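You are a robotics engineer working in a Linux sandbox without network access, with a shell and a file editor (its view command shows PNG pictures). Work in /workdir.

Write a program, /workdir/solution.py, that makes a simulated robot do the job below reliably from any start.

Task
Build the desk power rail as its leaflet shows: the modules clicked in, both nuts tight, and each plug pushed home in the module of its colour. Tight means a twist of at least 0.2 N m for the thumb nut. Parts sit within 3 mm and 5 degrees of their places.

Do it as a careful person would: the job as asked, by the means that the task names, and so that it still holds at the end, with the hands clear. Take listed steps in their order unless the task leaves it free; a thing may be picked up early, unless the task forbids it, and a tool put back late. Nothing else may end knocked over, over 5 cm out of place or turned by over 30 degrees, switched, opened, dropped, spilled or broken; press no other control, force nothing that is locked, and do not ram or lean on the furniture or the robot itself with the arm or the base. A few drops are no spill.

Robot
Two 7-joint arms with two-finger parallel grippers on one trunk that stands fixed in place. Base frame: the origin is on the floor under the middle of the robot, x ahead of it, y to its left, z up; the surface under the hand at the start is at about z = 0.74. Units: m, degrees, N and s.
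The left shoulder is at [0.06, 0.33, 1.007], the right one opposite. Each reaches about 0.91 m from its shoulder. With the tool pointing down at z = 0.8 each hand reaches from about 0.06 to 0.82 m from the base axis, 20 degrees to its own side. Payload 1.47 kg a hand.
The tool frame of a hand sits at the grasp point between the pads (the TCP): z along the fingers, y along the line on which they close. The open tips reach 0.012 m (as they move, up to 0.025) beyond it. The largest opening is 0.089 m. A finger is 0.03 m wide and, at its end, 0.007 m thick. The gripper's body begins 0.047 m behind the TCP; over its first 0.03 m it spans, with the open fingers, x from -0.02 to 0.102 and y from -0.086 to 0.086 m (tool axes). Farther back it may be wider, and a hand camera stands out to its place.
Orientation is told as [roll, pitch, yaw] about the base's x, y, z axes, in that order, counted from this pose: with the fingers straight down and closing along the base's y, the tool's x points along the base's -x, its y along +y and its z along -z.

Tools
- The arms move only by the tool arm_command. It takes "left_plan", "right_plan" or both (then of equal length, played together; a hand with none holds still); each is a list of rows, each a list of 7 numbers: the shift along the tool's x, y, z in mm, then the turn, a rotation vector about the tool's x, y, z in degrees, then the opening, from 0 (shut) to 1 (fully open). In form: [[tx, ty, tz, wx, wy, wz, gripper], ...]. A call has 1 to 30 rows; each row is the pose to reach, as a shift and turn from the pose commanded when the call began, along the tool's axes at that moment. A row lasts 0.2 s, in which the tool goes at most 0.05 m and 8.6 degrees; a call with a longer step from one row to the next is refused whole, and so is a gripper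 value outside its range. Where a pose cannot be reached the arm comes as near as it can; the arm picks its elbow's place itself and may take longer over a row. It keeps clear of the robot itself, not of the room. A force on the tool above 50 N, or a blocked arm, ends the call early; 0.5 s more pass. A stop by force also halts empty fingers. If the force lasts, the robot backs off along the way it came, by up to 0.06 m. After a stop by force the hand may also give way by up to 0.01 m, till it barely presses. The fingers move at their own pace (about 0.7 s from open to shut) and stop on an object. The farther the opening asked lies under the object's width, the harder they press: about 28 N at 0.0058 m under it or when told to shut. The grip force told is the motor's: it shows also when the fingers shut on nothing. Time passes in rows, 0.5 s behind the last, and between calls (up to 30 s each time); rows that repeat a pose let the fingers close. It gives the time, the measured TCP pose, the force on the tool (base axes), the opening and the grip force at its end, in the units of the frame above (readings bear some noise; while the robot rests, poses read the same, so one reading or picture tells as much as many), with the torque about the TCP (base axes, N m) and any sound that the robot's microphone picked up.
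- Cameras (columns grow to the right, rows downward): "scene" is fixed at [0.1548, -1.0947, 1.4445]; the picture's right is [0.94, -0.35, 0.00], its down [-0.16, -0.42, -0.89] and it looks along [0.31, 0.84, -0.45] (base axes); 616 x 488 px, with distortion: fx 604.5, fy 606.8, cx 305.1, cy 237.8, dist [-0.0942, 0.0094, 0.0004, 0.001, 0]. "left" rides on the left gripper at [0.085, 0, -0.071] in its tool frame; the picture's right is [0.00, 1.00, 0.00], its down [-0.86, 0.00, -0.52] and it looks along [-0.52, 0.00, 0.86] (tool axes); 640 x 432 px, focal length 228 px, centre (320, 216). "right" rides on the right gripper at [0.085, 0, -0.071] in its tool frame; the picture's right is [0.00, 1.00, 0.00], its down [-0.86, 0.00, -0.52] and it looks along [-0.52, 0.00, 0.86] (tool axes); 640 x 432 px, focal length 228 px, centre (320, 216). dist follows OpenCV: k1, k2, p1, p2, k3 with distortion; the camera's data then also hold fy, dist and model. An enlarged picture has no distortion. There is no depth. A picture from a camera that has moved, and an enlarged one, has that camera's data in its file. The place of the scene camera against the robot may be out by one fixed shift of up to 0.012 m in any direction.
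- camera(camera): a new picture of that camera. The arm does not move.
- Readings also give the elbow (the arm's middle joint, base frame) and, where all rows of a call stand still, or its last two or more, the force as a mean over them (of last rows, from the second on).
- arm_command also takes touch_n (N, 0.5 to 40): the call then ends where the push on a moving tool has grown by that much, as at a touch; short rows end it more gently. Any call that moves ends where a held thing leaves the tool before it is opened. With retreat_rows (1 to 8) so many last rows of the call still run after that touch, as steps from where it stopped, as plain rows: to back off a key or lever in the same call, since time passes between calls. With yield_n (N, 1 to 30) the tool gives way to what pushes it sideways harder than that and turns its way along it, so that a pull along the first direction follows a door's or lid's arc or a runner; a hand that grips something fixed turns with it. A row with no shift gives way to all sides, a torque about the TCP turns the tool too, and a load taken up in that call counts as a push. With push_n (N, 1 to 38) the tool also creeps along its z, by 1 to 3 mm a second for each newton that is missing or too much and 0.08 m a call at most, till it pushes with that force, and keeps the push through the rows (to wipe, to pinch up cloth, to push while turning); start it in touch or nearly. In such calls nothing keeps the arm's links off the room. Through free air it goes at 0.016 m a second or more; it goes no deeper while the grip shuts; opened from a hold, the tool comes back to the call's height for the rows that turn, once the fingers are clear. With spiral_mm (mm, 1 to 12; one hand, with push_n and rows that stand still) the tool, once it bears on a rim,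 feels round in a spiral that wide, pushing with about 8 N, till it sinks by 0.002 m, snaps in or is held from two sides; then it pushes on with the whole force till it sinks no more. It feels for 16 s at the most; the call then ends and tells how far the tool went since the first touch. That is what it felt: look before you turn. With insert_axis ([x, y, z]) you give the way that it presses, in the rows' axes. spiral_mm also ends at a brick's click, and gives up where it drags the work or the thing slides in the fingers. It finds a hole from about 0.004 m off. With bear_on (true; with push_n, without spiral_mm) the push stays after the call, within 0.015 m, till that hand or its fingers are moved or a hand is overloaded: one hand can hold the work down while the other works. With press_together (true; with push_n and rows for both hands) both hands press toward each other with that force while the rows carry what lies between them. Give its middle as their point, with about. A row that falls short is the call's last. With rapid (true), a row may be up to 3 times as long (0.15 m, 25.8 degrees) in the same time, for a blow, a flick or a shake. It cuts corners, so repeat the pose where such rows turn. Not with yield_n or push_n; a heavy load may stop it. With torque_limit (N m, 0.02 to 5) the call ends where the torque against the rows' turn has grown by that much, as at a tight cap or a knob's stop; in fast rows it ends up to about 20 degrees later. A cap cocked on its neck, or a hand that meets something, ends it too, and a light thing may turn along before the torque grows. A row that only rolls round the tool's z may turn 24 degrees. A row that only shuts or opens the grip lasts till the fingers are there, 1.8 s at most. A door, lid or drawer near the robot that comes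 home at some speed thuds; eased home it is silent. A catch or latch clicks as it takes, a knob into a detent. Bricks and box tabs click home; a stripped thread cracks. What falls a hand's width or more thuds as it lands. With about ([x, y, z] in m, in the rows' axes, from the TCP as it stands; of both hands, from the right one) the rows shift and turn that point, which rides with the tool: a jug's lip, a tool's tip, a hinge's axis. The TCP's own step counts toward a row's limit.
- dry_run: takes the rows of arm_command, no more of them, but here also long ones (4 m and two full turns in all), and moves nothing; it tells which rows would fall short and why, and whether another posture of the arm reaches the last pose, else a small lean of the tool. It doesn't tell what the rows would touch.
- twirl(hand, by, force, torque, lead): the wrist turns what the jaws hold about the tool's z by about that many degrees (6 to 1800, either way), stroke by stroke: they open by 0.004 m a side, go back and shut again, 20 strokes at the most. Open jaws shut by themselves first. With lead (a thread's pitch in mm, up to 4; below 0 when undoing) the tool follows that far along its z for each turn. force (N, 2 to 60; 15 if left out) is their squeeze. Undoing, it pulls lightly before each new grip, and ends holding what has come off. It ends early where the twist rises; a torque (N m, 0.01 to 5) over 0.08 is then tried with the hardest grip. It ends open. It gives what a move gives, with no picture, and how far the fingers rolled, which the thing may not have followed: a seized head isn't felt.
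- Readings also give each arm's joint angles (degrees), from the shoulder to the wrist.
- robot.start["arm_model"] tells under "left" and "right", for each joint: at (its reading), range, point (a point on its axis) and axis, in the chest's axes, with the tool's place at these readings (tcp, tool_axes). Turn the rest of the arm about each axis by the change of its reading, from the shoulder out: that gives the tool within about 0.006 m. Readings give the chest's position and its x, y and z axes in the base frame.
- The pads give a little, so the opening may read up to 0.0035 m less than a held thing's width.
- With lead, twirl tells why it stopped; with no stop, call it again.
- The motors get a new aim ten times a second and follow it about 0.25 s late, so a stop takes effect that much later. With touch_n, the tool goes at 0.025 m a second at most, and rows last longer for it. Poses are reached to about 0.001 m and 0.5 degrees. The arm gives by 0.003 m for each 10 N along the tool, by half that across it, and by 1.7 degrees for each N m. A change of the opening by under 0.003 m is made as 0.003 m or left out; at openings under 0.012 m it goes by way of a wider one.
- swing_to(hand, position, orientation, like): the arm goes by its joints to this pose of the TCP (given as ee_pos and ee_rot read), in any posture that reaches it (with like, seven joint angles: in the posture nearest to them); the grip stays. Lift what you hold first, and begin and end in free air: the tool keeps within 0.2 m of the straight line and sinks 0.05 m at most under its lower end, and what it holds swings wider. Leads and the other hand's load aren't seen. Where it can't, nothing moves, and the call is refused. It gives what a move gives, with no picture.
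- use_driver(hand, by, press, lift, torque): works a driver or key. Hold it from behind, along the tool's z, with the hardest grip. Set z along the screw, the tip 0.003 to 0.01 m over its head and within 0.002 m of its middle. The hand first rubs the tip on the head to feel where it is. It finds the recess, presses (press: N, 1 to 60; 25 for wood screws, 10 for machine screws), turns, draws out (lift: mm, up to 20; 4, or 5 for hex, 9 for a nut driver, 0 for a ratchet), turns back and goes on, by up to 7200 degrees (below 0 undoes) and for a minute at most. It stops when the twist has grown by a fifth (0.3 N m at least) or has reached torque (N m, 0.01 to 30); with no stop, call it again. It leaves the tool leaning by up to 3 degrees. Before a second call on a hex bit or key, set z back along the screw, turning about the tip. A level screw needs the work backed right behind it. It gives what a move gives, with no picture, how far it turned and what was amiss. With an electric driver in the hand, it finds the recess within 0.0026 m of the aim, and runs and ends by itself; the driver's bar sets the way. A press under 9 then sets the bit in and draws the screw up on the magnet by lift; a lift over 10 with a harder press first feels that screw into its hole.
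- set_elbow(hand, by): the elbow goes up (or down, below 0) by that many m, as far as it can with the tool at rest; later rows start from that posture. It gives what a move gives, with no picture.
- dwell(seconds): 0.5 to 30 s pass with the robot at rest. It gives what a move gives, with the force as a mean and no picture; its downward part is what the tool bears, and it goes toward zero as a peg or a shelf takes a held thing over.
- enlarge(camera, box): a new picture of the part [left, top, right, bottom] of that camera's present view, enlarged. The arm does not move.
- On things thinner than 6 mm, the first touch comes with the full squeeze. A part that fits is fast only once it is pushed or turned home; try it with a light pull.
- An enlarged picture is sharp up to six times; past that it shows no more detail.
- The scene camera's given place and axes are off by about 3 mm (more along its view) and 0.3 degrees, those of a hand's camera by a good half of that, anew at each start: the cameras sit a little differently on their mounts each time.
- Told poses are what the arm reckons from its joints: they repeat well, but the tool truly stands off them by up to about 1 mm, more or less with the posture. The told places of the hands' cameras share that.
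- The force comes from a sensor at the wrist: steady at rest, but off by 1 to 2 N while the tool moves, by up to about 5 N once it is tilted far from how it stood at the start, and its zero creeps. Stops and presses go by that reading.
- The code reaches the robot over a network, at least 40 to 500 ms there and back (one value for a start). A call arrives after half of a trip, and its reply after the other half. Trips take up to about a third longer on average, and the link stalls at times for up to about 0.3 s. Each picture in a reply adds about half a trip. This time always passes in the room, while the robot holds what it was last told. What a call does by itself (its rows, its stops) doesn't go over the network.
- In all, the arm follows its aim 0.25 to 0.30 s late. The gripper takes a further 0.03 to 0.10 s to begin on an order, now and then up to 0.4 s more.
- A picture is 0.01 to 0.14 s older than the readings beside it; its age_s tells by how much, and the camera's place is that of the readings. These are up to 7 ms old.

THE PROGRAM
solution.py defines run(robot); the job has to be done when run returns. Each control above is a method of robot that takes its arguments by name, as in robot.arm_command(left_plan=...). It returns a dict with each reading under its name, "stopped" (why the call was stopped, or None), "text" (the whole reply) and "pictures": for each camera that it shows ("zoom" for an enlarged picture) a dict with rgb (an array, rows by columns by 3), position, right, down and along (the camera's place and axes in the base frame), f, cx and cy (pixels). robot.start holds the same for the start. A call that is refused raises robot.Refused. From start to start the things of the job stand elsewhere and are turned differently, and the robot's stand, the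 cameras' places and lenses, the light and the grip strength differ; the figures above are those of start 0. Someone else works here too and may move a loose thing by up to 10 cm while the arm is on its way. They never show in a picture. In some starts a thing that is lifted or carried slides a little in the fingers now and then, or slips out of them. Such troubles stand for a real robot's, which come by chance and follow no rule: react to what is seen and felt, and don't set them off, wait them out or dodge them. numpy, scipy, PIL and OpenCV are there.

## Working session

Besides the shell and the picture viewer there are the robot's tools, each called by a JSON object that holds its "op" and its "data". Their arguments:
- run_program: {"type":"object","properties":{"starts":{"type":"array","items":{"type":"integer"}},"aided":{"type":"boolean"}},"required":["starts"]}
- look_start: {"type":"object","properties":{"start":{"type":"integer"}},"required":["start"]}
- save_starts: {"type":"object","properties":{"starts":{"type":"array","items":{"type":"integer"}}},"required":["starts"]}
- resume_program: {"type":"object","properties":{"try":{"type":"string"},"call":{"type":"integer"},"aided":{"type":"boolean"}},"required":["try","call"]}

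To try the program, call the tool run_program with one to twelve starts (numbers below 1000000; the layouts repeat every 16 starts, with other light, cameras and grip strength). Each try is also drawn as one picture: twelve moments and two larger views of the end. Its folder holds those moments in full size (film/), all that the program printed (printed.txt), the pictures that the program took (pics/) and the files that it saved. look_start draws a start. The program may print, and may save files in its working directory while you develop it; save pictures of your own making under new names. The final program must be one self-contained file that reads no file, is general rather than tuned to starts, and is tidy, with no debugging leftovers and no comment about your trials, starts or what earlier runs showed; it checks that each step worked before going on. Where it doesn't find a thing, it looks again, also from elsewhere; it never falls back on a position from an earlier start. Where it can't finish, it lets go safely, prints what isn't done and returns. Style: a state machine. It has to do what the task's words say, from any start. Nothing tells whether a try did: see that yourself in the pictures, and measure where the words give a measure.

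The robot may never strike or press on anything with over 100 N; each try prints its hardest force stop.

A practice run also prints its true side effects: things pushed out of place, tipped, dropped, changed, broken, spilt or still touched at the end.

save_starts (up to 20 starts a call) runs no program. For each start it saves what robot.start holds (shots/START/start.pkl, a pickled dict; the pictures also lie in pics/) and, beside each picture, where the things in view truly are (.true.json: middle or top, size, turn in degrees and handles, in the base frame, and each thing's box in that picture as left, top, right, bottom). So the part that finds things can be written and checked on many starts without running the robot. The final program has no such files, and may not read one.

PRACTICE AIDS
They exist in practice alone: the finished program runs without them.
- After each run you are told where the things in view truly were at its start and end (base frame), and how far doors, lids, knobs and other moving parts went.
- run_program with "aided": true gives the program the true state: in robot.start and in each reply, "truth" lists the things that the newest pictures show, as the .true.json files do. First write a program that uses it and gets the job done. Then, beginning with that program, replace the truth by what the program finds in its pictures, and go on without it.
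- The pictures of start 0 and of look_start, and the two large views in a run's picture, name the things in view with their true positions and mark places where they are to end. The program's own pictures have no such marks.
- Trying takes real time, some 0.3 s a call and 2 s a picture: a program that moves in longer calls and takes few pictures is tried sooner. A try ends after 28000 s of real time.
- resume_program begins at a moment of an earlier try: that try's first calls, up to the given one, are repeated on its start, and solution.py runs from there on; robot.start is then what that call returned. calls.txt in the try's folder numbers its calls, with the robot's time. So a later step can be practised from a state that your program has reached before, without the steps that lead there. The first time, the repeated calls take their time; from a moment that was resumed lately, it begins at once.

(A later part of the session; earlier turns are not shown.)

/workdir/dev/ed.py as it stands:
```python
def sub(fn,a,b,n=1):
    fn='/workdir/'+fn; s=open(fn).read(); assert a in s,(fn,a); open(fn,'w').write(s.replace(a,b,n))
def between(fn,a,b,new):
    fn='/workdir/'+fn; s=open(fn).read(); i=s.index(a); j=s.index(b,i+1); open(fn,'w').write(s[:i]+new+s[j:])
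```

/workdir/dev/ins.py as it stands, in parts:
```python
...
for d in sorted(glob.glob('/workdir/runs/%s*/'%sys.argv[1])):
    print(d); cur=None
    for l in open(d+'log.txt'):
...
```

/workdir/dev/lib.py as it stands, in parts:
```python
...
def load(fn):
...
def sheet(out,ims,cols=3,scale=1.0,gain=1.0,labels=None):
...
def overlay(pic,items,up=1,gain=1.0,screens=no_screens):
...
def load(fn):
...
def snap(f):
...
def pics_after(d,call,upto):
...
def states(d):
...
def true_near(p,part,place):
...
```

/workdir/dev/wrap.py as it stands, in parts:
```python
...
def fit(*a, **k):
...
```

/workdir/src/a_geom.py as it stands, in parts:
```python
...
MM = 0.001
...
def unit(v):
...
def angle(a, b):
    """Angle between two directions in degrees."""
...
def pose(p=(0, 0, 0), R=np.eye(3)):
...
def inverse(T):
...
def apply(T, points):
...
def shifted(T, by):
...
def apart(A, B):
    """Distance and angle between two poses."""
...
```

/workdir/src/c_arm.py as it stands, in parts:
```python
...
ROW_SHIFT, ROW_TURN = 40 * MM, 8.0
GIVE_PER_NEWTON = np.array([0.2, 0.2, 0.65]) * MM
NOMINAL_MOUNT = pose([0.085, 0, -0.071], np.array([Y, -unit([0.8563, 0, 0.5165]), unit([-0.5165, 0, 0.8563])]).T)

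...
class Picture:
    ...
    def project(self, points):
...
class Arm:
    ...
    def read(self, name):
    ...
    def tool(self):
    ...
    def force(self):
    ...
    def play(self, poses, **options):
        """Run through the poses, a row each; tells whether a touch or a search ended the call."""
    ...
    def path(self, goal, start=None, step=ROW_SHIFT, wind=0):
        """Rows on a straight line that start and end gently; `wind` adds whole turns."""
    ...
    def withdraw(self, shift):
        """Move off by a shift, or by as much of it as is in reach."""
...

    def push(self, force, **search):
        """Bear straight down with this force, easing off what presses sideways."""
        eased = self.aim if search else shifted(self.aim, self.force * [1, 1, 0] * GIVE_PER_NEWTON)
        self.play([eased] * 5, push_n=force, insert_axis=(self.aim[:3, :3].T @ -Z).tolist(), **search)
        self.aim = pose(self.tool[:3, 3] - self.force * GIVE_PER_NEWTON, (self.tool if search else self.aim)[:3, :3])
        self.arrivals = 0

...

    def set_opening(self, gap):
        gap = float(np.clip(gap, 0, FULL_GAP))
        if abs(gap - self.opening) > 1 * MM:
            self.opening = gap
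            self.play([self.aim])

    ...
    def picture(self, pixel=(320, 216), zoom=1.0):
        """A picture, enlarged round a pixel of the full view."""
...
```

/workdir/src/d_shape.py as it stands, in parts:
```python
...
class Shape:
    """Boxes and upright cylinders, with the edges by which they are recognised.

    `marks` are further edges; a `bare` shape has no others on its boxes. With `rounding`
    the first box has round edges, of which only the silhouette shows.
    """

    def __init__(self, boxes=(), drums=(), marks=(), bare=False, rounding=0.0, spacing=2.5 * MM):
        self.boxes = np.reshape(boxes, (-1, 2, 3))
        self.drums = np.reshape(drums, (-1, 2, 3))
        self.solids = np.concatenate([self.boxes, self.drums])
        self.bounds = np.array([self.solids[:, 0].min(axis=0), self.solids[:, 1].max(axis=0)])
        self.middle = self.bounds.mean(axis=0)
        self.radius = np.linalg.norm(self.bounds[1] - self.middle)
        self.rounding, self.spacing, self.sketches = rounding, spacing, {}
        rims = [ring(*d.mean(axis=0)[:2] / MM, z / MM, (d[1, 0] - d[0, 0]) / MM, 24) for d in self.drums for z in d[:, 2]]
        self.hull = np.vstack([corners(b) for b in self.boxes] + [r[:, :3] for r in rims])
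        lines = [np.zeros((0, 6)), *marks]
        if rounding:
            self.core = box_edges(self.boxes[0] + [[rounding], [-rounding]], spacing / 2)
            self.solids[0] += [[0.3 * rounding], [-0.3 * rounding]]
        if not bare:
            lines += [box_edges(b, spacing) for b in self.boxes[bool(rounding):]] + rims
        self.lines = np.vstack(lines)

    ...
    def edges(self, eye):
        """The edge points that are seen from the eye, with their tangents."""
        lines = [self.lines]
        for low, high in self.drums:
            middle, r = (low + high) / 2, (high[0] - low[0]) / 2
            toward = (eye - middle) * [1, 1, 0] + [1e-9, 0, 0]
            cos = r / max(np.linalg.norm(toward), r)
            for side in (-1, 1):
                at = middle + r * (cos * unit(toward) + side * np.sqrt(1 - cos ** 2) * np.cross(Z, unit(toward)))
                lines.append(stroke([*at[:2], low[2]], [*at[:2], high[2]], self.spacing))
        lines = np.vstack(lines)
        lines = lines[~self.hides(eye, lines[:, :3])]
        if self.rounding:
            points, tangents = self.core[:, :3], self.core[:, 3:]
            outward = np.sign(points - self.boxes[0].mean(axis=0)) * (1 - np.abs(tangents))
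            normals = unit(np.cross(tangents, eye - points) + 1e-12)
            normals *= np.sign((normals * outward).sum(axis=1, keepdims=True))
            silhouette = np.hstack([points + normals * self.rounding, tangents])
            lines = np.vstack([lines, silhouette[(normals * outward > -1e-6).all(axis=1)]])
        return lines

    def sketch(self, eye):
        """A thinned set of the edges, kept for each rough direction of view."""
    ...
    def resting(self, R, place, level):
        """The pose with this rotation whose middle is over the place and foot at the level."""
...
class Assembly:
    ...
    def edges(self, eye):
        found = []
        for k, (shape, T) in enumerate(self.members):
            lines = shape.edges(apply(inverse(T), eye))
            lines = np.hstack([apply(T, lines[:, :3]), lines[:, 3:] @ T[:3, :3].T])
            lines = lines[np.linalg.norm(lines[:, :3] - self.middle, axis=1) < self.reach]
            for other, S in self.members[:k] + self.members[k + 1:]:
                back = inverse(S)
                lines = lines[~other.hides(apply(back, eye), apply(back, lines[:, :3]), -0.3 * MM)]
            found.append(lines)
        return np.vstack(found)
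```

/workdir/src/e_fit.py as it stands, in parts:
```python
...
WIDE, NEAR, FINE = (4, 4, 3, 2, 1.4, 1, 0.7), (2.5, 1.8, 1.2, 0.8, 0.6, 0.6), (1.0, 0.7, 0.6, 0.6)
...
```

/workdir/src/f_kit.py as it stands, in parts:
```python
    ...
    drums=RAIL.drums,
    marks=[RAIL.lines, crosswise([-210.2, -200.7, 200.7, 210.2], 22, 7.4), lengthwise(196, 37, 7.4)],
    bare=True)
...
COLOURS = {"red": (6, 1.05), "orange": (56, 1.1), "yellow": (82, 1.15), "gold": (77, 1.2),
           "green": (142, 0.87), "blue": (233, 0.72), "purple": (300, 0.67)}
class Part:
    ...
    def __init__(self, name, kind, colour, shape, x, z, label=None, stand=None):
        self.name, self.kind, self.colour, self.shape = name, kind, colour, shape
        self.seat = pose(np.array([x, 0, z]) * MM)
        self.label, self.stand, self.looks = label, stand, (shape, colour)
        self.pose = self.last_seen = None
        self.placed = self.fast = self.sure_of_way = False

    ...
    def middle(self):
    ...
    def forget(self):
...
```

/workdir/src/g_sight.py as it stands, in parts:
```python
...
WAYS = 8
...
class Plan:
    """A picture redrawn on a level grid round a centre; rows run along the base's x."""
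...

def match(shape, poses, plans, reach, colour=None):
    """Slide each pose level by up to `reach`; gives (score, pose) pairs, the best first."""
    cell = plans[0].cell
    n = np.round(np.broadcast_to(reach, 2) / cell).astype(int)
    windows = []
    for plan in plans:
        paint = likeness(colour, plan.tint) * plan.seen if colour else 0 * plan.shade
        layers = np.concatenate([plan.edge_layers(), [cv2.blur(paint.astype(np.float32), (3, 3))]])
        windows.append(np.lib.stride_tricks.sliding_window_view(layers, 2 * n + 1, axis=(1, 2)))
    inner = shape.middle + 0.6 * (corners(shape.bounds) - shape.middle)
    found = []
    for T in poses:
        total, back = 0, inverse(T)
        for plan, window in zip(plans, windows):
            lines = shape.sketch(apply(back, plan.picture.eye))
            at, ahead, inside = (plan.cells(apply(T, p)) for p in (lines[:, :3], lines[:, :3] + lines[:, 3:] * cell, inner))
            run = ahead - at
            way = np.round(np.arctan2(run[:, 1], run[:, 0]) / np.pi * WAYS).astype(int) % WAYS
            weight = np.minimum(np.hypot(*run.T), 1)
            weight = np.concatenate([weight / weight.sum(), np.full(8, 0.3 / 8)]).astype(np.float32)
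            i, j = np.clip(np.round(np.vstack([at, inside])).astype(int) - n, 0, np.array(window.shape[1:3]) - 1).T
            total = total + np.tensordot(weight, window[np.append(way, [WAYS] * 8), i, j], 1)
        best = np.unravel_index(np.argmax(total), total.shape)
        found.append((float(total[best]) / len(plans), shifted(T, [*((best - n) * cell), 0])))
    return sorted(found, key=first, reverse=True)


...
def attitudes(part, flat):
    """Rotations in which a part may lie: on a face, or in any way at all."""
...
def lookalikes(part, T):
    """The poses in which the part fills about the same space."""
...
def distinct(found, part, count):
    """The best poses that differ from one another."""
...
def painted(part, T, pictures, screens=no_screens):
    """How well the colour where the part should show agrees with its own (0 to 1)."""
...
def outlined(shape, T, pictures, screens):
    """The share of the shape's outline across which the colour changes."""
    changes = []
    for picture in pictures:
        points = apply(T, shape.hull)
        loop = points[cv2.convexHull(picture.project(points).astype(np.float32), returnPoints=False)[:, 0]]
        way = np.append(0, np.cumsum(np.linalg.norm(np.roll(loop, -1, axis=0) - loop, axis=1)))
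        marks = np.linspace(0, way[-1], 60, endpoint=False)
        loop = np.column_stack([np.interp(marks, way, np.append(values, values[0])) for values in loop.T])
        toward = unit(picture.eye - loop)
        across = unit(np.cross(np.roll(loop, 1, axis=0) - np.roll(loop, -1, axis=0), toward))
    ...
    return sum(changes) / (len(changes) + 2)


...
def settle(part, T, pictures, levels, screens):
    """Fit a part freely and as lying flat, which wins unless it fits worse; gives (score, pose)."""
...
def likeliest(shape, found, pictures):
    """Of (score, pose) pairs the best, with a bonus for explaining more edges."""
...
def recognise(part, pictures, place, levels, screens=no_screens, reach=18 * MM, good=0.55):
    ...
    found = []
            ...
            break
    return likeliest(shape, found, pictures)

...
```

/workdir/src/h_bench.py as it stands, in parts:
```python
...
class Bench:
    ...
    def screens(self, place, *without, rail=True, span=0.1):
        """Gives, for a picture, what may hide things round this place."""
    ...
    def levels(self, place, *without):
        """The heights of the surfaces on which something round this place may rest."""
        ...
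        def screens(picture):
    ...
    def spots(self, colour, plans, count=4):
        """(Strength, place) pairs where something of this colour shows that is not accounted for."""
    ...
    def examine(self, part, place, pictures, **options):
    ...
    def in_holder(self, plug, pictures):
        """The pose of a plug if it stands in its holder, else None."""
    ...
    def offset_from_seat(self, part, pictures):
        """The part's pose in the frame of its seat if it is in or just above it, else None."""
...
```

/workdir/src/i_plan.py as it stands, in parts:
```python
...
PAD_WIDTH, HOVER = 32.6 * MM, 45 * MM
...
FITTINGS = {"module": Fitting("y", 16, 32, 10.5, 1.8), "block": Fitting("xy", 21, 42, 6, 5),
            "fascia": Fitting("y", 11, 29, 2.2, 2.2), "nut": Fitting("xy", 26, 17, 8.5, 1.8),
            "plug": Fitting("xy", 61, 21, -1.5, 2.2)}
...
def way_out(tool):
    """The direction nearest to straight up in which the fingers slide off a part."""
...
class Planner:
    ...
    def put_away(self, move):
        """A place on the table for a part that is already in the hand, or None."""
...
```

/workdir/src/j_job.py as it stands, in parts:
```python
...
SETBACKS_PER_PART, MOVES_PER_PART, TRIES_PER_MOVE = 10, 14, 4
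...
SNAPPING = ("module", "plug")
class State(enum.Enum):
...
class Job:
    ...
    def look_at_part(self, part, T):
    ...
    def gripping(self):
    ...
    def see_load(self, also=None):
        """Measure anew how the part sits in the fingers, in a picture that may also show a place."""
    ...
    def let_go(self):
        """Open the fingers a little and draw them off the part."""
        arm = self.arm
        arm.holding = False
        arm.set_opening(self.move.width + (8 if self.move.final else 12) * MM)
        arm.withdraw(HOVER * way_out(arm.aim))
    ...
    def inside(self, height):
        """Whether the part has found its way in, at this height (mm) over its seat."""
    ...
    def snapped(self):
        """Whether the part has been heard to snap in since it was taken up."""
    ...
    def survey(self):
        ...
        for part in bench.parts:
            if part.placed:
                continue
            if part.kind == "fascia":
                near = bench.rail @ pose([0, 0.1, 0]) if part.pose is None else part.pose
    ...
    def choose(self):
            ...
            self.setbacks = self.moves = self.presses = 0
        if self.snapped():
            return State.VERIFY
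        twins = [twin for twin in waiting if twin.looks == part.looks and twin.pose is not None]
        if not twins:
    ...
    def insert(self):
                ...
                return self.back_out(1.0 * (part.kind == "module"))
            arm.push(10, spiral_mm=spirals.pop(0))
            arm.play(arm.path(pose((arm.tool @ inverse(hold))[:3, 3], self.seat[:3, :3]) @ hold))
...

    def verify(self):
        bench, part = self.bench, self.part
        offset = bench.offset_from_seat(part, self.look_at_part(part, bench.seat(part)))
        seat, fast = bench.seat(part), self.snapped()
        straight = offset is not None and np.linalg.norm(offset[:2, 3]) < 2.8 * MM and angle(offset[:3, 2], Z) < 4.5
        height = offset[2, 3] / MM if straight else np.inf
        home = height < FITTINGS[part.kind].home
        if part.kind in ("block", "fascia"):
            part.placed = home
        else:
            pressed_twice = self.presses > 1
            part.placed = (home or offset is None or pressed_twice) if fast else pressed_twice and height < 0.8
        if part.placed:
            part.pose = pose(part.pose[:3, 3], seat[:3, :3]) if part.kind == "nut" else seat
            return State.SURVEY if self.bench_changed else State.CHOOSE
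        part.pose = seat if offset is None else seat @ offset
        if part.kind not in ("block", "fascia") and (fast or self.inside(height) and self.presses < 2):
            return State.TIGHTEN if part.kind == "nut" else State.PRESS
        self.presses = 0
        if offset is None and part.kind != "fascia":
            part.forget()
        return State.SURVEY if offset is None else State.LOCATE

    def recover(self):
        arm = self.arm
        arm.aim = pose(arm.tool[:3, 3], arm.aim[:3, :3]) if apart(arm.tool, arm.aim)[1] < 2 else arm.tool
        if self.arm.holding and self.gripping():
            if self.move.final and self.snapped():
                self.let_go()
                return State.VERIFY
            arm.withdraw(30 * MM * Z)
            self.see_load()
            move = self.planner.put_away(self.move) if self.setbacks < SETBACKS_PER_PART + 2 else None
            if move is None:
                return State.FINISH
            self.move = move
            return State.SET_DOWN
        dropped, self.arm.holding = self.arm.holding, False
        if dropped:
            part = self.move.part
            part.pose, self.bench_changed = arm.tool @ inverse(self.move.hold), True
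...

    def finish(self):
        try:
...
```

View /workdir/view/show.png

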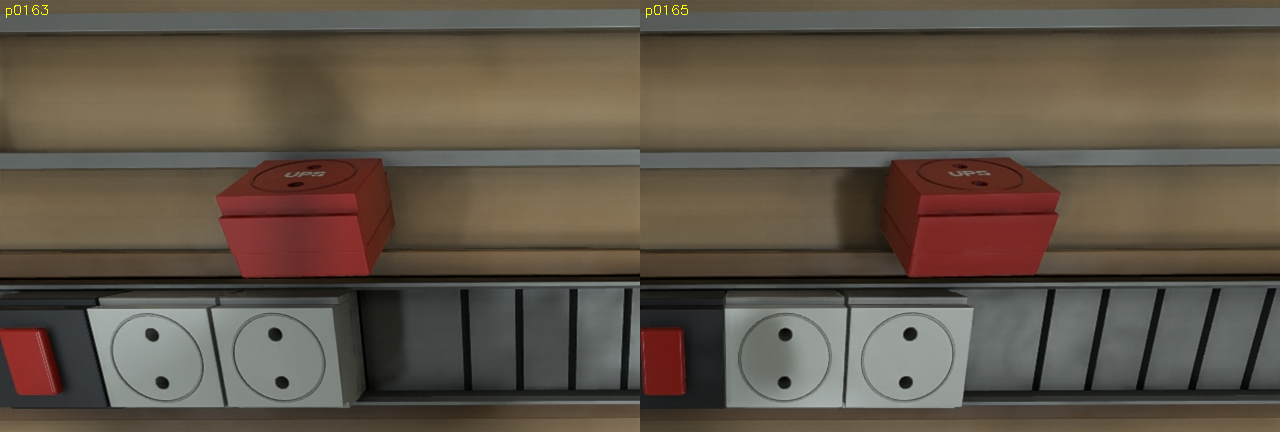

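```bash
cd /workdir && export OMP_NUM_THREADS=1 OPENBLAS_NUM_THREADS=1 && cat > dev/t30.py <<'EOF'
exec(open('/workdir/dev/lib.py').read())
d='/workdir/runs/013_start33/'
s,b=snap(d+'s0160_LOCATE.pkl'); part=b.parts[3]; T0=part.pose
ims=[]
for ns in ((163,165),(171,173),(181,183)):
    pics=[load(d+'p%04d.pkl'%n) for n in ns]; place=apply(T0,part.shape.middle)
    lv=b.levels(place,part); sc=b.screens(place,part); print('levels',lv)
    for V in lookalikes(part,T0):
        r=settle(part,V,pics,lv,sc); T=r[1]; print(' prior %.2f'%r[0],apply(T,part.shape.middle),angle(T[:3,2],Z),'fit %.2f'%fit(part.shape,T,pics,FINE,screens=sc)[1],'paint %.2f'%painted(part,T,pics,sc),'outl %.2f'%outlined(part.shape,T,pics,sc))
    T=settle(part,T0,pics,lv,sc)[1]
    r=b.examine(part,place,pics); print(r[0],apply(r[1],part.shape.middle))
    ims+=[overlay(pics[0],[(part.shape,T)],2,screens=sc)[200:660,350:950],overlay(pics[0],[(part.shape,r[1])],2,screens=sc)[200:660,350:950]]
    centre=[*place[:2],np.mean(lv)+12*MM]
    plans=[Plan(p,centre,part.shape.radius+18*MM+35*MM,1.3*MM) for p in pics]
    poses=[part.shape.resting(R,place,l) for R in attitudes(part,False) for l in lv]
    t=time.time(); f=match(part.shape,poses,plans,18*MM,part.colour); print(len(poses),time.time()-t)
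    for V in distinct(f,part,10):
        r=fit(part.shape,V,pics,WIDE,screens=sc)
        print('   %.3f'%[x for x,y in f if y is V][0],apply(V,part.shape.middle),'tilt %.0f'%angle(V[:3,2],Z),'-> %.2f'%r[1],apply(r[0],part.shape.middle),'%.0f'%angle(r[0][:3,2],Z))
    print('true match',match(part.shape,[T],plans,18*MM,part.colour)[0][0])
sheet('t30',ims[:4],cols=2)
EOF
python3 dev/t30.py
```

```text
levels [np.float64(0.7575000000000001), np.float64(0.7625000000000001), np.float64(0.7645000000000001)]
 prior 0.53 [ 0.5818 -0.0572  0.7817] 68.83542439658356 fit 0.59 paint 1.00 outl 0.98
 prior 0.27 [ 0.5815 -0.0573  0.7832] 108.64255070784297 fit 0.30 paint 1.00 outl 0.98
 prior 0.31 [ 0.5817 -0.0571  0.7829] 70.55440258835931 fit 0.34 paint 1.00 outl 0.98
 prior 0.33 [ 0.5817 -0.0571  0.7829] 109.55234919349114 fit 0.37 paint 1.00 outl 0.98
0.3750811875312764 [ 0.5667 -0.0579  0.78  ]
4290 1.2344789505004883
   0.501 [ 0.5709 -0.0577  0.7835] tilt 81 -> 0.31 [ 0.5714 -0.0585  0.7841] 82
   0.489 [ 0.5709 -0.0577  0.7818] tilt 81 -> 0.27 [ 0.5713 -0.0584  0.7837] 82
   0.452 [ 0.5696 -0.0551  0.7877] tilt 81 -> 0.26 [ 0.5698 -0.0545  0.7904] 79
   0.446 [ 0.5813 -0.059   0.7838] tilt 14 -> 0.25 [ 0.5821 -0.0591  0.7868] 14
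   0.445 [ 0.5735 -0.059   0.7859] tilt 88 -> 0.26 [ 0.5723 -0.059   0.785 ] 84
   0.443 [ 0.5774 -0.0603  0.7859] tilt 14 -> 0.22 [ 0.5774 -0.0606  0.7888] 12
   0.442 [ 0.58   -0.0512  0.7828] tilt 25 -> 0.22 [ 0.5796 -0.0529  0.7828] 24
   0.442 [ 0.5709 -0.0564  0.7905] tilt 81 -> 0.29 [ 0.5711 -0.0576  0.7872] 80
   0.440 [ 0.5813 -0.0616  0.7882] tilt 72 -> 0.29 [ 0.5814 -0.0621  0.7904] 70
   0.440 [ 0.58   -0.0577  0.7735] tilt 5 -> 0.25 [ 0.5806 -0.057   0.7734] 6
true match 0.48908355832099915
levels [np.float64(0.7575000000000001), np.float64(0.7625000000000001), np.float64(0.7645000000000001)]
 prior 0.50 [ 0.5819 -0.057   0.7824] 68.87157650924314 fit 0.55 paint 1.00 outl 0.98
 prior 0.29 [ 0.5813 -0.0571  0.7842] 110.6942313188548 fit 0.33 paint 1.00 outl 0.98
 prior 0.36 [ 0.5817 -0.0568  0.7835] 69.83096418627542 fit 0.40 paint 1.00 outl 0.98
 prior 0.35 [ 0.5817 -0.0569  0.7835] 110.06153917201837 fit 0.39 paint 1.00 outl 0.98
0.31042670564057623 [ 0.5716 -0.061   0.7957]
4290 1.2433650493621826
   0.517 [ 0.5722 -0.0564  0.7866] tilt 88 -> 0.23 [ 0.5731 -0.0562  0.7839] 85
   0.507 [ 0.5722 -0.059   0.7955] tilt 88 -> 0.23 [ 0.5721 -0.0599  0.7926] 85
   0.507 [ 0.5722 -0.0577  0.7928] tilt 88 -> 0.24 [ 0.5713 -0.0584  0.7948] 90
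   0.504 [ 0.5709 -0.0564  0.7937] tilt 88 -> 0.31 [ 0.5706 -0.0555  0.7973] 87
   0.500 [ 0.5722 -0.0603  0.7867] tilt 88 -> 0.34 [ 0.5716 -0.0563  0.791 ] 89
   0.500 [ 0.5722 -0.059   0.788 ] tilt 88 -> 0.48 [ 0.5716 -0.0608  0.7943] 89
   0.499 [ 0.5722 -0.0642  0.7859] tilt 88 -> 0.24 [ 0.5726 -0.0637  0.7899] 87
   0.495 [ 0.5709 -0.059   0.7953] tilt 88 -> 0.23 [ 0.5706 -0.0574  0.7997] 89
   0.491 [ 0.5735 -0.0564  0.781 ] tilt 88 -> 0.30 [ 0.5729 -0.0571  0.7817] 84
   0.491 [ 0.5722 -0.059   0.7883] tilt 88 -> 0.20 [ 0.5715 -0.0562  0.787 ] 85
true match 0.5049014687538147
levels [np.float64(0.7575000000000001), np.float64(0.7625000000000001), np.float64(0.7645000000000001)]
 prior 0.44 [ 0.5819 -0.0571  0.7826] 68.76138611322597 fit 0.48 paint 1.00 outl 0.98
 prior 0.24 [ 0.5804 -0.0575  0.7847] 106.8416476456554 fit 0.27 paint 1.00 outl 0.98
 prior 0.29 [ 0.5818 -0.0569  0.7833] 70.15184629769837 fit 0.32 paint 1.00 outl 0.98
 prior 0.26 [ 0.5809 -0.0569  0.783 ] 107.32130149519253 fit 0.30 paint 1.00 outl 0.98
0.27334333791063953 [ 0.5739 -0.0574  0.7849]
4290 1.2615184783935547
   0.529 [ 0.5722 -0.059   0.7816] tilt 88 -> 0.29 [ 0.5718 -0.0558  0.784 ] 84
   0.525 [ 0.5722 -0.0603  0.7909] tilt 88 -> 0.24 [ 0.5722 -0.0607  0.7889] 87
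   0.516 [ 0.5722 -0.0577  0.7898] tilt 88 -> 0.27 [ 0.5722 -0.058   0.7926] 85
   0.514 [ 0.5722 -0.0577  0.781 ] tilt 88 -> 0.27 [ 0.572  -0.0567  0.782 ] 84
   0.512 [ 0.5722 -0.0577  0.788 ] tilt 88 -> 0.28 [ 0.5714 -0.0562  0.7829] 86
   0.508 [ 0.5722 -0.059   0.7894] tilt 88 -> 0.22 [ 0.5724 -0.0568  0.7878] 89
   0.505 [ 0.5722 -0.0603  0.7964] tilt 88 -> 0.27 [ 0.5712 -0.062   0.7964] 87
   0.505 [ 0.5722 -0.059   0.7878] tilt 88 -> 0.29 [ 0.5719 -0.0613  0.7902] 88
   0.499 [ 0.5722 -0.0564  0.7948] tilt 88 -> 0.30 [ 0.5723 -0.0536  0.795 ] 88
   0.499 [ 0.5722 -0.0564  0.7889] tilt 88 -> 0.23 [ 0.5724 -0.0569  0.7872] 89
true match 0.5043098330497742
```

View /workdir/view/t30.png

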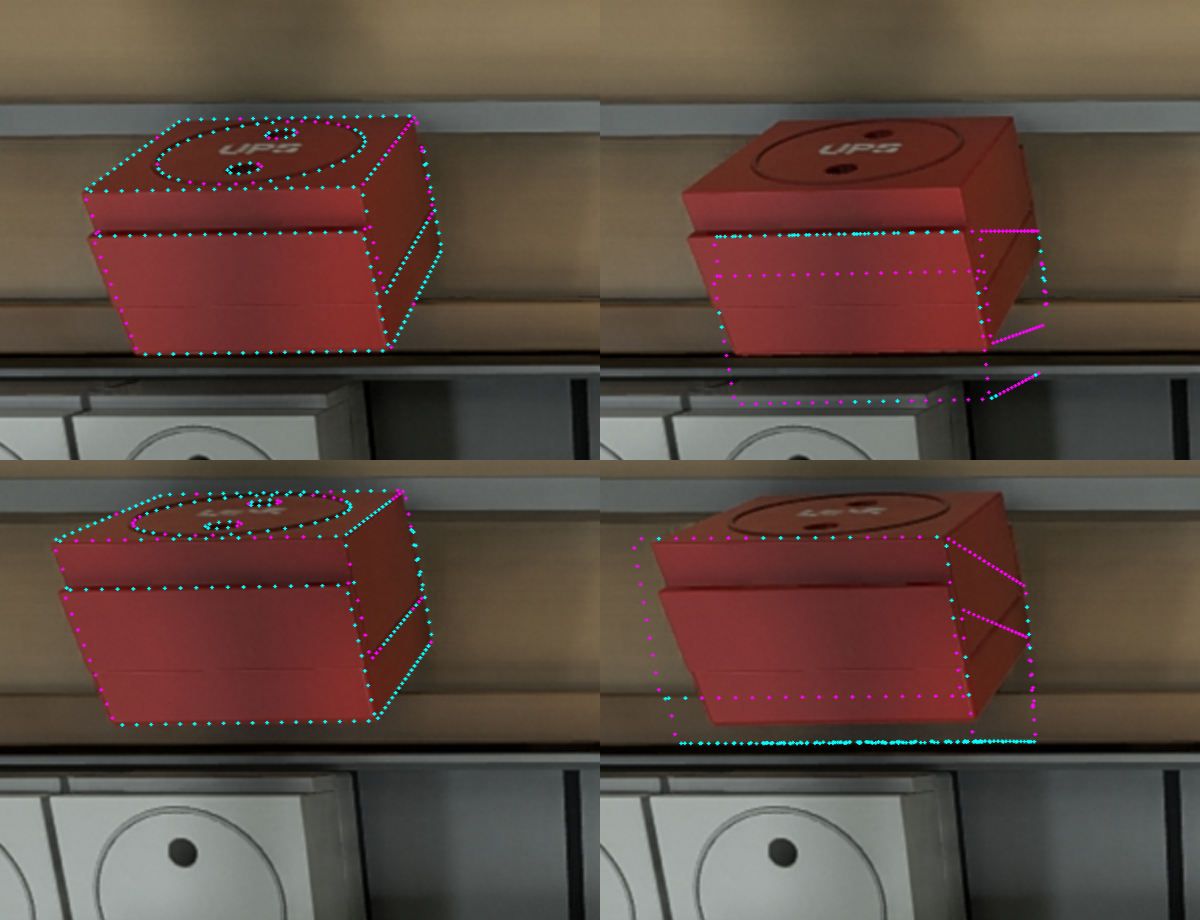

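```bash
cd /workdir && cat dev/t11.py; echo ------; cat dev/t13.py; ls runs
```

```text
exec(open('/workdir/dev/lib.py').read())
rng=np.random.default_rng(0); res=[]; parts={}
mode=sys.argv[1]
for d in RUNS:
    T0=rail_truth(d); sv=[bload(f) for f in sorted(glob.glob(d+'survey*'))]
    for f in sorted(glob.glob(d+'part*_0.pkl')):
        pics=[bload(f),bload(f.replace('_0.pkl','_1.pkl'))]; t=pics[0].extra; c=np.array(t['centre'])
        if mode=='survey':
            pics=[p for p in sv if ((p.project(c)>35)&(p.project(c)<p.size-35)).all()]
            pics=sorted(pics,key=lambda p:np.linalg.norm(p.eye-c))[:2]
        part=parts.setdefault(t['name'],part_named(t['name'])); t0=time.time()
        s,T=recognise(part,pics,c+rng.uniform(-8,8,3)*MM,levels_at(T0,c))
        e=(apply(T,part.shape.middle)-c)/MM if T is not None else np.ones(3)*99; tilt=angle(T[:3,2],Z) if T is not None else -1
        bad=np.linalg.norm(e)>3 or abs(tilt-t['tilt'])>6
        res.append((s,bad,time.time()-t0))
        if bad or s<0.4: print('BAD' if bad else 'low',f[-28:],t['name'],len(pics),'score %.2f'%s,e.round(1),'tilt %.0f/%d'%(tilt,t['tilt']),'paint %.2f'%(painted(part,T,pics) if T is not None else 0),'%.1fs'%res[-1][2])
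r=np.array(res); print(len(r),'bad',r[:,1].sum(),'score pct',np.percentile(r[:,0],[0,5,25,50,75]),'time',r[:,2].mean(),r[:,2].max())
------
exec(open('/workdir/dev/lib.py').read())
for d in RUNS[int(sys.argv[1])::2]:
    t0=time.time(); T0=rail_truth(d); b=Bench()
    sv=[cload(f) for f in sorted(glob.glob(d+'survey*'))]
    ov=load(d+'overview') if os.path.exists(d+'overview.pkl') else None
    if ov:
        s,T=find_rail(ov); print(d[-12:],'rail %.2f'%s,((T[:3,3]-T0[:3,3])/MM).round(1),round(heading(T),2),'%.1fs'%(time.time()-t0))
    else: T=T0
    T,s=fit(RAIL,T,sv,WIDE+FINE,(20,20,10,.05,.05,5)); print('   fine %.2f'%s,((T[:3,3]-T0[:3,3])/MM).round(1),round(heading(T),2))
    b.rail=T
    for h in HANDS:
        ps=[p for p in sv if p.hand==h]; bal=b.white_balance(ps)
        for p in ps: p.balance=bal
    t0=time.time(); b.find_plugs(sv); s,F=b.find_fascia(sv,b.rail@pose([0,0.1,0])); b.parts[12].pose=F; print('   fascia %.2f'%s,F[:3,3].round(4),round(heading(F),1),'%.1fs'%(time.time()-t0))
    pl=b.plans(sv); print('   spots',{c:[round(s,2) for s,_ in b.spots(c,pl)] for c in [*COLOURS,"white","grey","black"]})
    t0=time.time(); b.find_missing(sv); tr=truth_of(d); print('   find %.1fs'%(time.time()-t0))
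    for p in b.parts:
        ts=[t for t in tr if p.name.endswith(t['name'].replace('rail ',''))]
        if p.pose is None: print('   MISSING',p.name,[t['centre'] for t in ts]); continue
        if ts:
            e=min(np.linalg.norm(p.middle-t['centre']) for t in ts)/MM
            if e>6: print('   OFF',p.name,round(e,1),p.middle.round(3))
002_start0
003_start0
004_start0
005_start0
006_start0
007_start18
007_start21
007_start25
007_start26
007_start28
007_start30
008_start0
008_start25
009_start0
010_start32
010_start33
010_start34
010_start37
011_start32
011_start33
012_start32
012_start33
012_start34
012_start37
013_start33
```

```bash
cd /workdir && export OMP_NUM_THREADS=1 OPENBLAS_NUM_THREADS=1 && cat > dev/t31.py <<'EOF'
# recognition regression on the LOCATE pictures of aided runs: t31.py PATTERN [k/n] [odd] [prior]
exec(open('/workdir/dev/lib.py').read())
k,n=map(int,sys.argv[2].split('/')); res=[]; i=0
for d in sorted(glob.glob('/workdir/runs/%s_*/'%sys.argv[1])):
    for st,name,a,e in states(d):
        if st!='LOCATE' or not os.path.exists(d+'s%04d_LOCATE.pkl'%a): continue
        s,b=snap(d+'s%04d_LOCATE.pkl'%a); part=b.parts[s['part']]
        fs=pics_after(d,a,e)
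        if part.kind=='fascia' or len(fs)<2 or part.pose is None: continue
        pics=[load(f) for f in fs]; t=true_near(pics[0],part,part.middle)
        if t is None or np.linalg.norm(t['centre']-part.middle)>0.02 or t['centre'][2]>0.8: continue
        odd=min(abs(t['tilt']-x) for x in (0,90,180))>4
        if 'odd' in sys.argv and not odd: continue
        i+=1
        if i%n!=k: continue
        t0=time.time(); place=part.middle
        if 'prior' not in sys.argv: part.pose=None
        sc,T=b.examine(part,place,pics)
        er=(apply(T,part.shape.middle)-t['centre'])/MM; tilt=angle(T[:3,2],Z)
        dt=abs(tilt-t['tilt']) if part.kind!='block' else min(abs(tilt-t['tilt']),abs(180-tilt-t['tilt']))
        bad=np.linalg.norm(er)>4 or dt>6
        res.append((sc,bad,time.time()-t0,odd))
        if bad or sc<0.33 or odd: print('BAD' if bad else 'ok ',d[14:-1],a,part.name,'score %.2f'%sc,er.round(1),'tilt %.0f/%d'%(tilt,t['tilt']),'%.1fs'%res[-1][2],flush=True)
r=np.array(res); print(len(r),'bad',r[:,1].sum(),'odd',r[:,3].sum(),'score pct',np.percentile(r[:,0],[0,5,25,50,75]).round(2),'time',r[:,2].mean().round(1),r[:,2].max().round(1))
EOF
(python3 dev/t31.py '01[123]' 0/2 > /tmp/a0.txt 2>&1 & python3 dev/t31.py '01[123]' 1/2 > /tmp/a1.txt 2>&1; wait); cat /tmp/a0.txt /tmp/a1.txt
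```

```text
ok  012_start32 295 blank module score 0.53 [-1.2  1.  -1.3] tilt 7/7 1.8s
ok  012_start32 348 blank module score 0.47 [-1.3  0.4  0.8] tilt 8/7 1.8s
ok  012_start32 638 network module score 0.54 [-0.6 -0.7 -0.8] tilt 7/7 1.9s
ok  012_start32 690 network module score 0.54 [-0.2 -0.7 -1. ] tilt 7/7 1.9s
ok  012_start32 742 network module score 0.57 [-0.6 -1.  -0.6] tilt 7/7 0.4s
ok  012_start32 794 network module score 0.55 [-0.3 -0.8 -1. ] tilt 7/7 1.9s
ok  012_start34 154 red socket module score 0.58 [ 1.3  0.4 -0.9] tilt 37/37 1.9s
ok  012_start37 206 second white socket module score 0.55 [-0.2 -0.8 -2.6] tilt 49/48 2.4s
ok  012_start37 473 usb module score 0.64 [ 0.2  0.6 -0. ] tilt 73/73 1.2s
ok  012_start37 680 phone module score 0.57 [-0.3  0.2 -0.9] tilt 7/7 0.3s
ok  012_start37 1398 second end block score 0.21 [-0.8  0.  -1. ] tilt 1/0 1.2s
BAD 013_start33 168 red socket module score 0.31 [-10.4  -4.   12.7] tilt 89/69 2.3s
62 bad 1.0 odd 11.0 score pct [0.21 0.47 0.53 0.56 0.63] time 0.8 2.4
ok  012_start32 208 blank module score 0.56 [-0.9  0.  -2.1] tilt 78/77 1.8s
BAD 012_start32 283 blank module score 0.49 [-1.7 -1.6  6.7] tilt 6/7 1.8s
ok  012_start32 322 blank module score 0.62 [-0.9  1.  -1.5] tilt 7/7 1.8s
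ok  012_start32 582 network module score 0.49 [-0.1 -0.7 -1.1] tilt 11/11 1.9s
ok  012_start32 664 network module score 0.55 [-0.5 -1.1 -0.7] tilt 7/7 1.9s
ok  012_start32 716 network module score 0.55 [-0.3 -0.8 -0.7] tilt 7/7 1.9s
ok  012_start32 768 network module score 0.54 [-0.4 -0.8 -0.6] tilt 7/7 1.9s
BAD 012_start32 820 network module score 0.49 [-0.4  0.9 -2.2] tilt 90/7 1.9s
ok  012_start37 440 blank module score 0.57 [-0.9 -0.3 -1.1] tilt 7/7 0.3s
ok  012_start37 615 phone module score 0.57 [-1.1 -1.  -0.4] tilt 6/7 0.4s
ok  012_start37 1132 video module score 0.50 [-0.3  1.   0.3] tilt 7/7 1.9s
ok  012_start37 1433 second end block score 0.21 [-0.2 -0.3 -0.6] tilt 0/0 1.1s
BAD 013_start33 160 red socket module score 0.38 [-15.3  -0.9  -3. ] tilt 90/69 2.4s
BAD 013_start33 177 red socket module score 0.31 [-9.7 -0.1 -0.5] tilt 86/69 2.3s
63 bad 4.0 odd 13.0 score pct [0.21 0.4  0.54 0.61 0.66] time 0.7 2.4
```

```bash
cd /workdir && export OMP_NUM_THREADS=1 OPENBLAS_NUM_THREADS=1 && cat > /tmp/e2.py <<'EOF'
import sys; sys.path.insert(0,'/workdir/dev')
from ed import *
D='src/d_shape.py'
sub(D,'''        lines = [np.zeros((0, 6)), *marks]
''','''        self.marks, lines = np.vstack([np.zeros((0, 6)), *marks]), [np.zeros((0, 6))]
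''')
sub(D,'''        lines = [self.lines]
''','''        lines = [self.lines, self.marks[np.abs(unit(eye - self.marks[:, :3])[:, 2]) > 0.2]]
''')
sub(D,'`marks` are further edges;','`marks` are further edges on level faces;')
sub('src/f_kit.py','RAIL.lines,','RAIL.marks,')
G='src/g_sight.py'
sub(G,'''def match(shape''','''def outline(points, flat, count):
    """Points evenly spaced round the convex hull of points whose flat image is given."""
    loop = points[cv2.convexHull(flat.astype(np.float32), returnPoints=False)[:, 0]]
    loop = np.vstack([loop, loop[:1]])
    way = np.append(0, np.cumsum(np.linalg.norm(np.diff(loop, axis=0), axis=1)))
    return np.column_stack([np.interp((np.arange(count) + 0.5) * way[-1] / count, way, values) for values in loop.T])


def match(shape''')
between(G,'    inner = shape.middle + 0.6','        best = np.unravel_index','''    found, paints = [], np.repeat([0.4, -0.3], 16) / 16
    for T in poses:
        total, back = 0, inverse(T)
        for plan, window in zip(plans, windows):
            lines = shape.sketch(apply(back, plan.picture.eye))
            at, ahead, hull = (plan.cells(apply(T, p)) for p in (lines[:, :3], lines[:, :3] + lines[:, 3:] * cell, shape.hull))
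            run, rim = ahead - at, outline(hull, hull, 16)
            outward = 2.5 * unit(rim - rim.mean(axis=0))
            way = np.round(np.arctan2(run[:, 1], run[:, 0]) / np.pi * WAYS).astype(int) % WAYS
            weight = np.minimum(np.hypot(*run.T), 1)
            weight = np.concatenate([weight / weight.sum(), paints]).astype(np.float32)
            cells = np.round(np.vstack([at, rim - outward, rim + outward])).astype(int)
            i, j = np.clip(cells - n, 0, np.array(window.shape[1:3]) - 1).T
            total = total + np.tensordot(weight, window[np.append(way, [WAYS] * len(paints)), i, j], 1)
''')
between(G,'        loop = points[cv2.convexHull(picture.project','        toward = unit(picture.eye - loop)','''        loop = outline(points, picture.project(points), 60)
''')
between(G,'    found = []\n    for flat in (True, False):','    return likeliest(shape, found, pictures)','''
    def settled(T):
        return likeliest(shape, [settle(part, V, pictures, levels, screens) for V in lookalikes(part, T)], pictures)

    found = [] if part.pose is None else [settled(fit(shape, part.pose, pictures, WIDE, screens=screens)[0])]
    for flat in (True, False):
        poses = [shape.resting(R, place, level) for R in attitudes(part, flat) for level in levels]
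        rough = [fit(shape, T, pictures, WIDE, screens=screens)[::-1]
                 for T in distinct(match(shape, poses, plans, reach, part.colour), part, 5 if flat else 14)]
        found += map(settled, distinct(sorted(rough, key=first, reverse=True), part, 2 if flat else 3))
        if max(found, key=first)[0] > good:
            break
''')
C='src/c_arm.py'
sub(C,'GIVE_PER_NEWTON = np.array([0.2, 0.2, 0.65]) * MM\n','GIVE_PER_NEWTON = 0.65 * MM\n')
between(C,'    def push(self','    def set_opening','''    def bear(self, aim, force, **search):
        """Press straight down with this force, from an aim that may lie to the side."""
        self.play([aim] * 5, push_n=force, insert_axis=(self.aim[:3, :3].T @ -Z).tolist(), **search)
        depth = self.tool[2, 3] - self.force[2] * GIVE_PER_NEWTON
        self.aim, self.arrivals = pose([*self.aim[:2, 3], depth], self.aim[:3, :3]), 0

    def push(self, force):
        """Press down, easing off what presses sideways."""
        self.bear(shifted(self.aim, self.force * [1, 1, 0] * 0.2 * MM), force)

    def spiral(self, width):
        """Feel round for the way in, this far (mm) from the middle."""
        self.bear(self.aim, 10, spiral_mm=width)

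    def unload(self):
        """Take back the arm's wind-up after a push."""
        self.bear(pose([*self.tool[:2, 3], self.aim[2, 3]], self.aim[:3, :3]), 2)

''')
sub('src/j_job.py','arm.push(10, spiral_mm=spirals.pop(0))','arm.spiral(spirals.pop(0))')
sub('dev/ins.py',"print(d); cur=None","print(d); cur=None; zs=None")
EOF
python3 /tmp/e2.py; grep -n "\.lines" src/*.py; (python3 dev/t31.py '01[123]' 0/2 > /tmp/a0.txt 2>&1 & python3 dev/t31.py '01[123]' 1/2 > /tmp/a1.txt 2>&1; wait); cat /tmp/a0.txt /tmp/a1.txt | grep -v 'ok .*tilt [678]/7'
```

```text
src/d_shape.py:79:        self.lines = np.vstack(lines)
src/d_shape.py:97:        lines = [self.lines, self.marks[np.abs(unit(eye - self.marks[:, :3])[:, 2]) > 0.2]]
ok  012_start34 154 red socket module score 0.58 [ 1.3  0.4 -0.9] tilt 37/37 2.5s
ok  012_start37 206 second white socket module score 0.55 [-0.2 -0.8 -2.6] tilt 49/48 3.1s
ok  012_start37 473 usb module score 0.64 [ 0.2  0.6 -0. ] tilt 73/73 0.3s
ok  012_start37 1398 second end block score 0.22 [-0.8  0.  -1. ] tilt 1/0 1.7s
ok  013_start33 168 red socket module score 0.51 [-0.1  0.1 -0.4] tilt 69/69 3.2s
62 bad 0.0 odd 11.0 score pct [0.22 0.47 0.53 0.57 0.63] time 1.0 3.2
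ok  012_start32 208 blank module score 0.56 [-0.9  0.  -2.1] tilt 78/77 2.5s
ok  012_start32 582 network module score 0.49 [-0.1 -0.7 -1.1] tilt 11/11 2.5s
ok  012_start37 1433 second end block score 0.25 [-0.2 -0.3 -0.6] tilt 0/0 1.7s
ok  013_start33 160 red socket module score 0.53 [-0.2 -0.2 -1.3] tilt 69/69 3.2s
ok  013_start33 177 red socket module score 0.44 [-0.1 -0.1 -0.4] tilt 69/69 3.2s
63 bad 0.0 odd 13.0 score pct [0.25 0.44 0.55 0.61 0.66] time 0.8 3.2
```

```bash
cd /workdir && export OMP_NUM_THREADS=1 OPENBLAS_NUM_THREADS=1 && python3 - <<'EOF'
import sys; sys.path.insert(0,'/workdir/dev')
from ed import *
sub('dev/t13.py','b.find_plugs(sv);','[setattr(p,"pose",b.in_holder(p,sv)) for p in b.parts if p.kind=="plug"];')
sub('dev/t13.py',"    pl=b.plans(sv); print('   spots',{c:[round(s,2) for s,_ in b.spots(c,pl)] for c in [*COLOURS,\"white\",\"grey\",\"black\"]})\n","")
EOF
(python3 dev/t13.py 0 > /tmp/a0.txt 2>&1 & python3 dev/t13.py 1 > /tmp/a1.txt 2>&1; wait); cat /tmp/a0.txt /tmp/a1.txt
```

```text
   fine 0.58 [-0.7 -0.4  0.2] -89.96
   fascia 0.73 [0.624  0.0642 0.7577] -90.0 1.3s
   find 26.7s
007_start21/ rail 0.40 [0.6 1.7 0.4] -89.92 0.9s
   fine 0.41 [ 1.2 -0.9  2.9] -89.87
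   fascia 0.57 [0.6251 0.1133 0.7576] -90.0 1.0s
   find 25.2s
   OFF red socket module 10.5 [0.7   0.473 0.763]
007_start26/ rail 0.45 [2.9 0.2 3. ] -89.71 1.0s
   fine 0.48 [ 1.2  0.3 -1.1] -89.86
   fascia 0.63 [0.6749 0.0155 0.7578] -90.0 1.0s
   find 23.1s
007_start30/ rail 0.45 [ 0.9 -1.8  3.7] -90.08 1.0s
   fine 0.57 [0.5 0.2 0.6] -90.1
   fascia 0.66 [0.6257 0.0155 0.7558] -90.1 1.1s
   find 20.4s
007_start18/ rail 0.48 [-1.4  1.2  1.6] -90.06 1.0s
   fine 0.60 [-0.9 -0.1 -0.8] -90.19
   fascia 0.76 [0.6245 0.0148 0.7567] -90.2 1.0s
   find 21.1s
   OFF first white socket module 7.4 [0.606 0.275 0.779]
   OFF red socket module 7.8 [0.444 0.071 0.767]
007_start25/ rail 0.45 [-0.9 -0.3 -1. ] -90.02 1.0s
   fine 0.51 [-0.3  1.2  0.9] -90.4
   fascia 0.47 [ 0.6244 -0.0344  0.7551] -90.4 1.0s
   find 28.5s
007_start28/ rail 0.42 [2.6 1.9 2.4] -89.81 1.0s
   fine 0.54 [ 1.6  0.5 -1.1] -90.06
   fascia 0.73 [0.625  0.0156 0.7566] -90.1 1.0s
   find 28.8s
```

```bash
cd /workdir && export OMP_NUM_THREADS=1 OPENBLAS_NUM_THREADS=1 && (python3 dev/t11.py survey > /tmp/a0.txt 2>&1 & python3 dev/t11.py close > /tmp/a1.txt 2>&1; wait); cat /tmp/a0.txt /tmp/a1.txt | cut -c1-200
```

```text
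BAD 006_start0/part_left15_0.pkl white socket module 1 score 0.70 [-0.9 -1.8 -0. ] tilt 180/0 paint 0.99 0.2s
BAD 06_start0/part_right14_0.pkl blank module 2 score 0.54 [-0.2  0.3 -3.6] tilt 78/77 paint 0.99 1.5s
BAD 07_start21/part_left14_0.pkl red socket module 1 score 0.56 [ 5.1 -0.4 -9. ] tilt 165/0 paint 0.93 0.2s
low 7_start21/part_right11_0.pkl network module 2 score 0.37 [-2.   1.2 -0.8] tilt 91/91 paint 1.00 1.0s
BAD 07_start21/part_right7_0.pkl end block 2 score 0.36 [-3.2 -0.3  2.3] tilt 0/0 paint 0.99 1.0s
low 07_start21/part_right9_0.pkl video module 2 score 0.38 [-1.   0.8  0. ] tilt 90/90 paint 1.00 1.0s
BAD 07_start25/part_left13_0.pkl red socket module 1 score 0.71 [ 0.5  0.6 -0.1] tilt 180/0 paint 0.94 0.2s
BAD 07_start25/part_left15_0.pkl white socket module 2 score 0.46 [ 0.2 -0.1 -1.8] tilt 149/27 paint 0.90 1.3s
BAD 7_start25/part_right12_0.pkl thumb nut 2 score 0.59 [-2.3  1.8  0.4] tilt 0/0 paint 1.00 0.1s
BAD 7_start25/part_right14_0.pkl network module 2 score 0.50 [-2.1  2.4 -0.1] tilt 90/90 paint 1.00 1.6s
BAD 7_start25/part_right15_0.pkl usb module 1 score 0.52 [-2.9  2.8 -4.2] tilt 90/90 paint 1.00 0.9s
BAD 07_start25/part_right5_0.pkl end block 2 score 0.40 [-3.4  0.4  2.8] tilt 0/0 paint 0.99 1.0s
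BAD 07_start25/part_right8_0.pkl thumb nut 1 score 0.56 [-2.9  1.9  0.5] tilt 0/0 paint 1.00 0.1s
BAD 7_start26/part_right11_0.pkl audio module 1 score 0.56 [-4.  -2.4 -9. ] tilt 86/90 paint 1.00 0.1s
BAD 07_start28/part_left11_0.pkl white socket module 1 score 0.65 [-0.5  0.3  0.7] tilt 175/0 paint 0.97 0.2s
BAD 07_start28/part_left12_0.pkl switch module 1 score 0.44 [-1.1  0.5 -2.8] tilt 25/26 paint 0.73 1.2s
BAD 7_start28/part_right10_0.pkl thumb nut 1 score 0.41 [-0.2  0.7  0.5] tilt 180/0 paint 0.99 0.3s
BAD 07_start30/part_left12_0.pkl switch module 1 score 0.57 [ 3.2 -1.1  3. ] tilt 177/180 paint 1.00 0.2s
BAD 7_start30/part_right10_0.pkl usb module 1 score 0.65 [-0.5 -1.   2.4] tilt 82/90 paint 1.00 0.1s
99 bad 17.0 score pct [0.3603 0.4166 0.5027 0.5504 0.6047] time 0.6921862038699064 1.997340202331543
BAD 006_start0/part_right6_0.pkl end block 2 score 0.66 [-0.6 -1.5 -2.6] tilt 1/0 paint 0.99 0.3s
99 bad 1.0 score pct [0.4196 0.5359 0.5999 0.6583 0.7127] time 0.3944074770416876 2.217320680618286
```

```bash
cd /workdir && cat > /tmp/e3.py <<'EOF'
import sys; sys.path.insert(0,'/workdir/dev')
from ed import *
J='src/j_job.py'
sub('src/f_kit.py','self.placed = self.fast = self.sure_of_way = False','self.sure_of_way = self.delivered = self.fast = self.placed = False')
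sub(J,'''        arm.holding = False
        arm.set_opening(self.move.width''','''        arm.holding, self.move.part.delivered = False, self.move.final
        arm.set_opening(self.move.width''')
sub(J,'''            if part.placed:
                continue
''','''            if part.delivered:
                continue
''')
sub(J,'''        if self.snapped():
            return State.VERIFY
        twins''','''        if part.delivered:
            return State.VERIFY
        twins''')
between(J,'    def verify(self)','    def finish','''    def verify(self):
        bench, part = self.bench, self.part
        offset = bench.offset_from_seat(part, self.look_at_part(part, bench.seat(part)))
        seat, fast, pressed_twice = bench.seat(part), self.snapped(), self.presses > 1
        straight = offset is not None and np.linalg.norm(offset[:2, 3]) < 2.8 * MM and angle(offset[:3, 2], Z) < 4.5
        height = offset[2, 3] / MM if straight else np.inf
        home = height < FITTINGS[part.kind].home
        if fast:
            part.placed = home or offset is None or pressed_twice
        elif part.kind in SNAPPING:
            part.placed = pressed_twice and height < 0.8
        else:
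            part.placed = home and part.kind != "nut"
        if part.placed:
            part.pose = pose([*part.pose[:2, 3], seat[2, 3]], seat[:3, :3]) if part.kind == "nut" else seat
            return State.SURVEY if self.bench_changed else State.CHOOSE
        part.pose = seat if offset is None else seat @ offset
        if part.kind == "nut" and (fast or self.inside(height)):
            return State.TIGHTEN
        if part.kind in SNAPPING and (fast or self.inside(height) and not pressed_twice):
            return State.PRESS
        part.delivered, self.presses = False, 0
        if offset is None and part.kind != "fascia":
            part.forget()
        return State.SURVEY if offset is None else State.LOCATE

    def recover(self):
        arm, move = self.arm, self.move
        arm.aim = pose(arm.tool[:3, 3], arm.aim[:3, :3]) if apart(arm.tool, arm.aim)[1] < 2 else arm.tool
        if arm.holding and not self.gripping():
            part = move.part
            part.pose, arm.holding, self.bench_changed = arm.tool @ inverse(move.hold), False, True
            part.delivered = move.final and np.linalg.norm((part.pose - move.goal)[:2, 3]) < 10 * MM
            if not part.delivered and part.kind != "fascia":
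                part.forget()
        elif arm.holding and move.final and self.snapped():
            self.let_go()
        elif arm.holding:
            arm.withdraw(30 * MM * Z)
            self.see_load()
            move = self.planner.put_away(self.move) if self.setbacks < SETBACKS_PER_PART + 2 else None
            if move is None:
                return State.FINISH
            self.move = move
            return State.SET_DOWN
        if arm.aim[2, 3] < 0.95:
            arm.withdraw(HOVER * way_out(arm.aim))
        if self.setbacks >= SETBACKS_PER_PART:
            return State.FINISH
        if self.bench.rail is None:
            return State.PREPARE
        return State.SURVEY if self.part is None or self.bench_changed and not self.part.delivered else State.CHOOSE

''')
EOF
python3 /tmp/e3.py; python3 dev/build.py; sed -n '/def insert/,/def press/p' src/j_job.py
```

```text
    def insert(self):
        arm, part, hold = self.arm, self.part, self.move.hold
        spirals = [] if part.kind == "module" else [2.5, 5]
        while not self.sink():
            if not spirals:
                return self.back_out(1.0 * (part.kind == "module"))
            arm.spiral(spirals.pop(0))
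            arm.play(arm.path(pose((arm.tool @ inverse(hold))[:3, 3], self.seat[:3, :3]) @ hold))
        if part.kind in SNAPPING:
            arm.push(8)
            arm.push(15)
            floor = 2.5 if part.kind == "module" else -2.0
            aground = self.height_over_seat() < floor
            for force in FIRM_PUSHES:
                arm.push(force)
                if self.snapped() or self.height_over_seat() < floor:
                    break
            if part.kind == "module" and not part.fast and (aground or self.height_over_seat() > 6):
                return self.back_out(-1.2 * aground)
        arm.unload()
        part.pose = arm.tool @ inverse(hold)
        self.let_go()
        return State.TIGHTEN if part.kind == "nut" else State.VERIFY

    def press(self):
```

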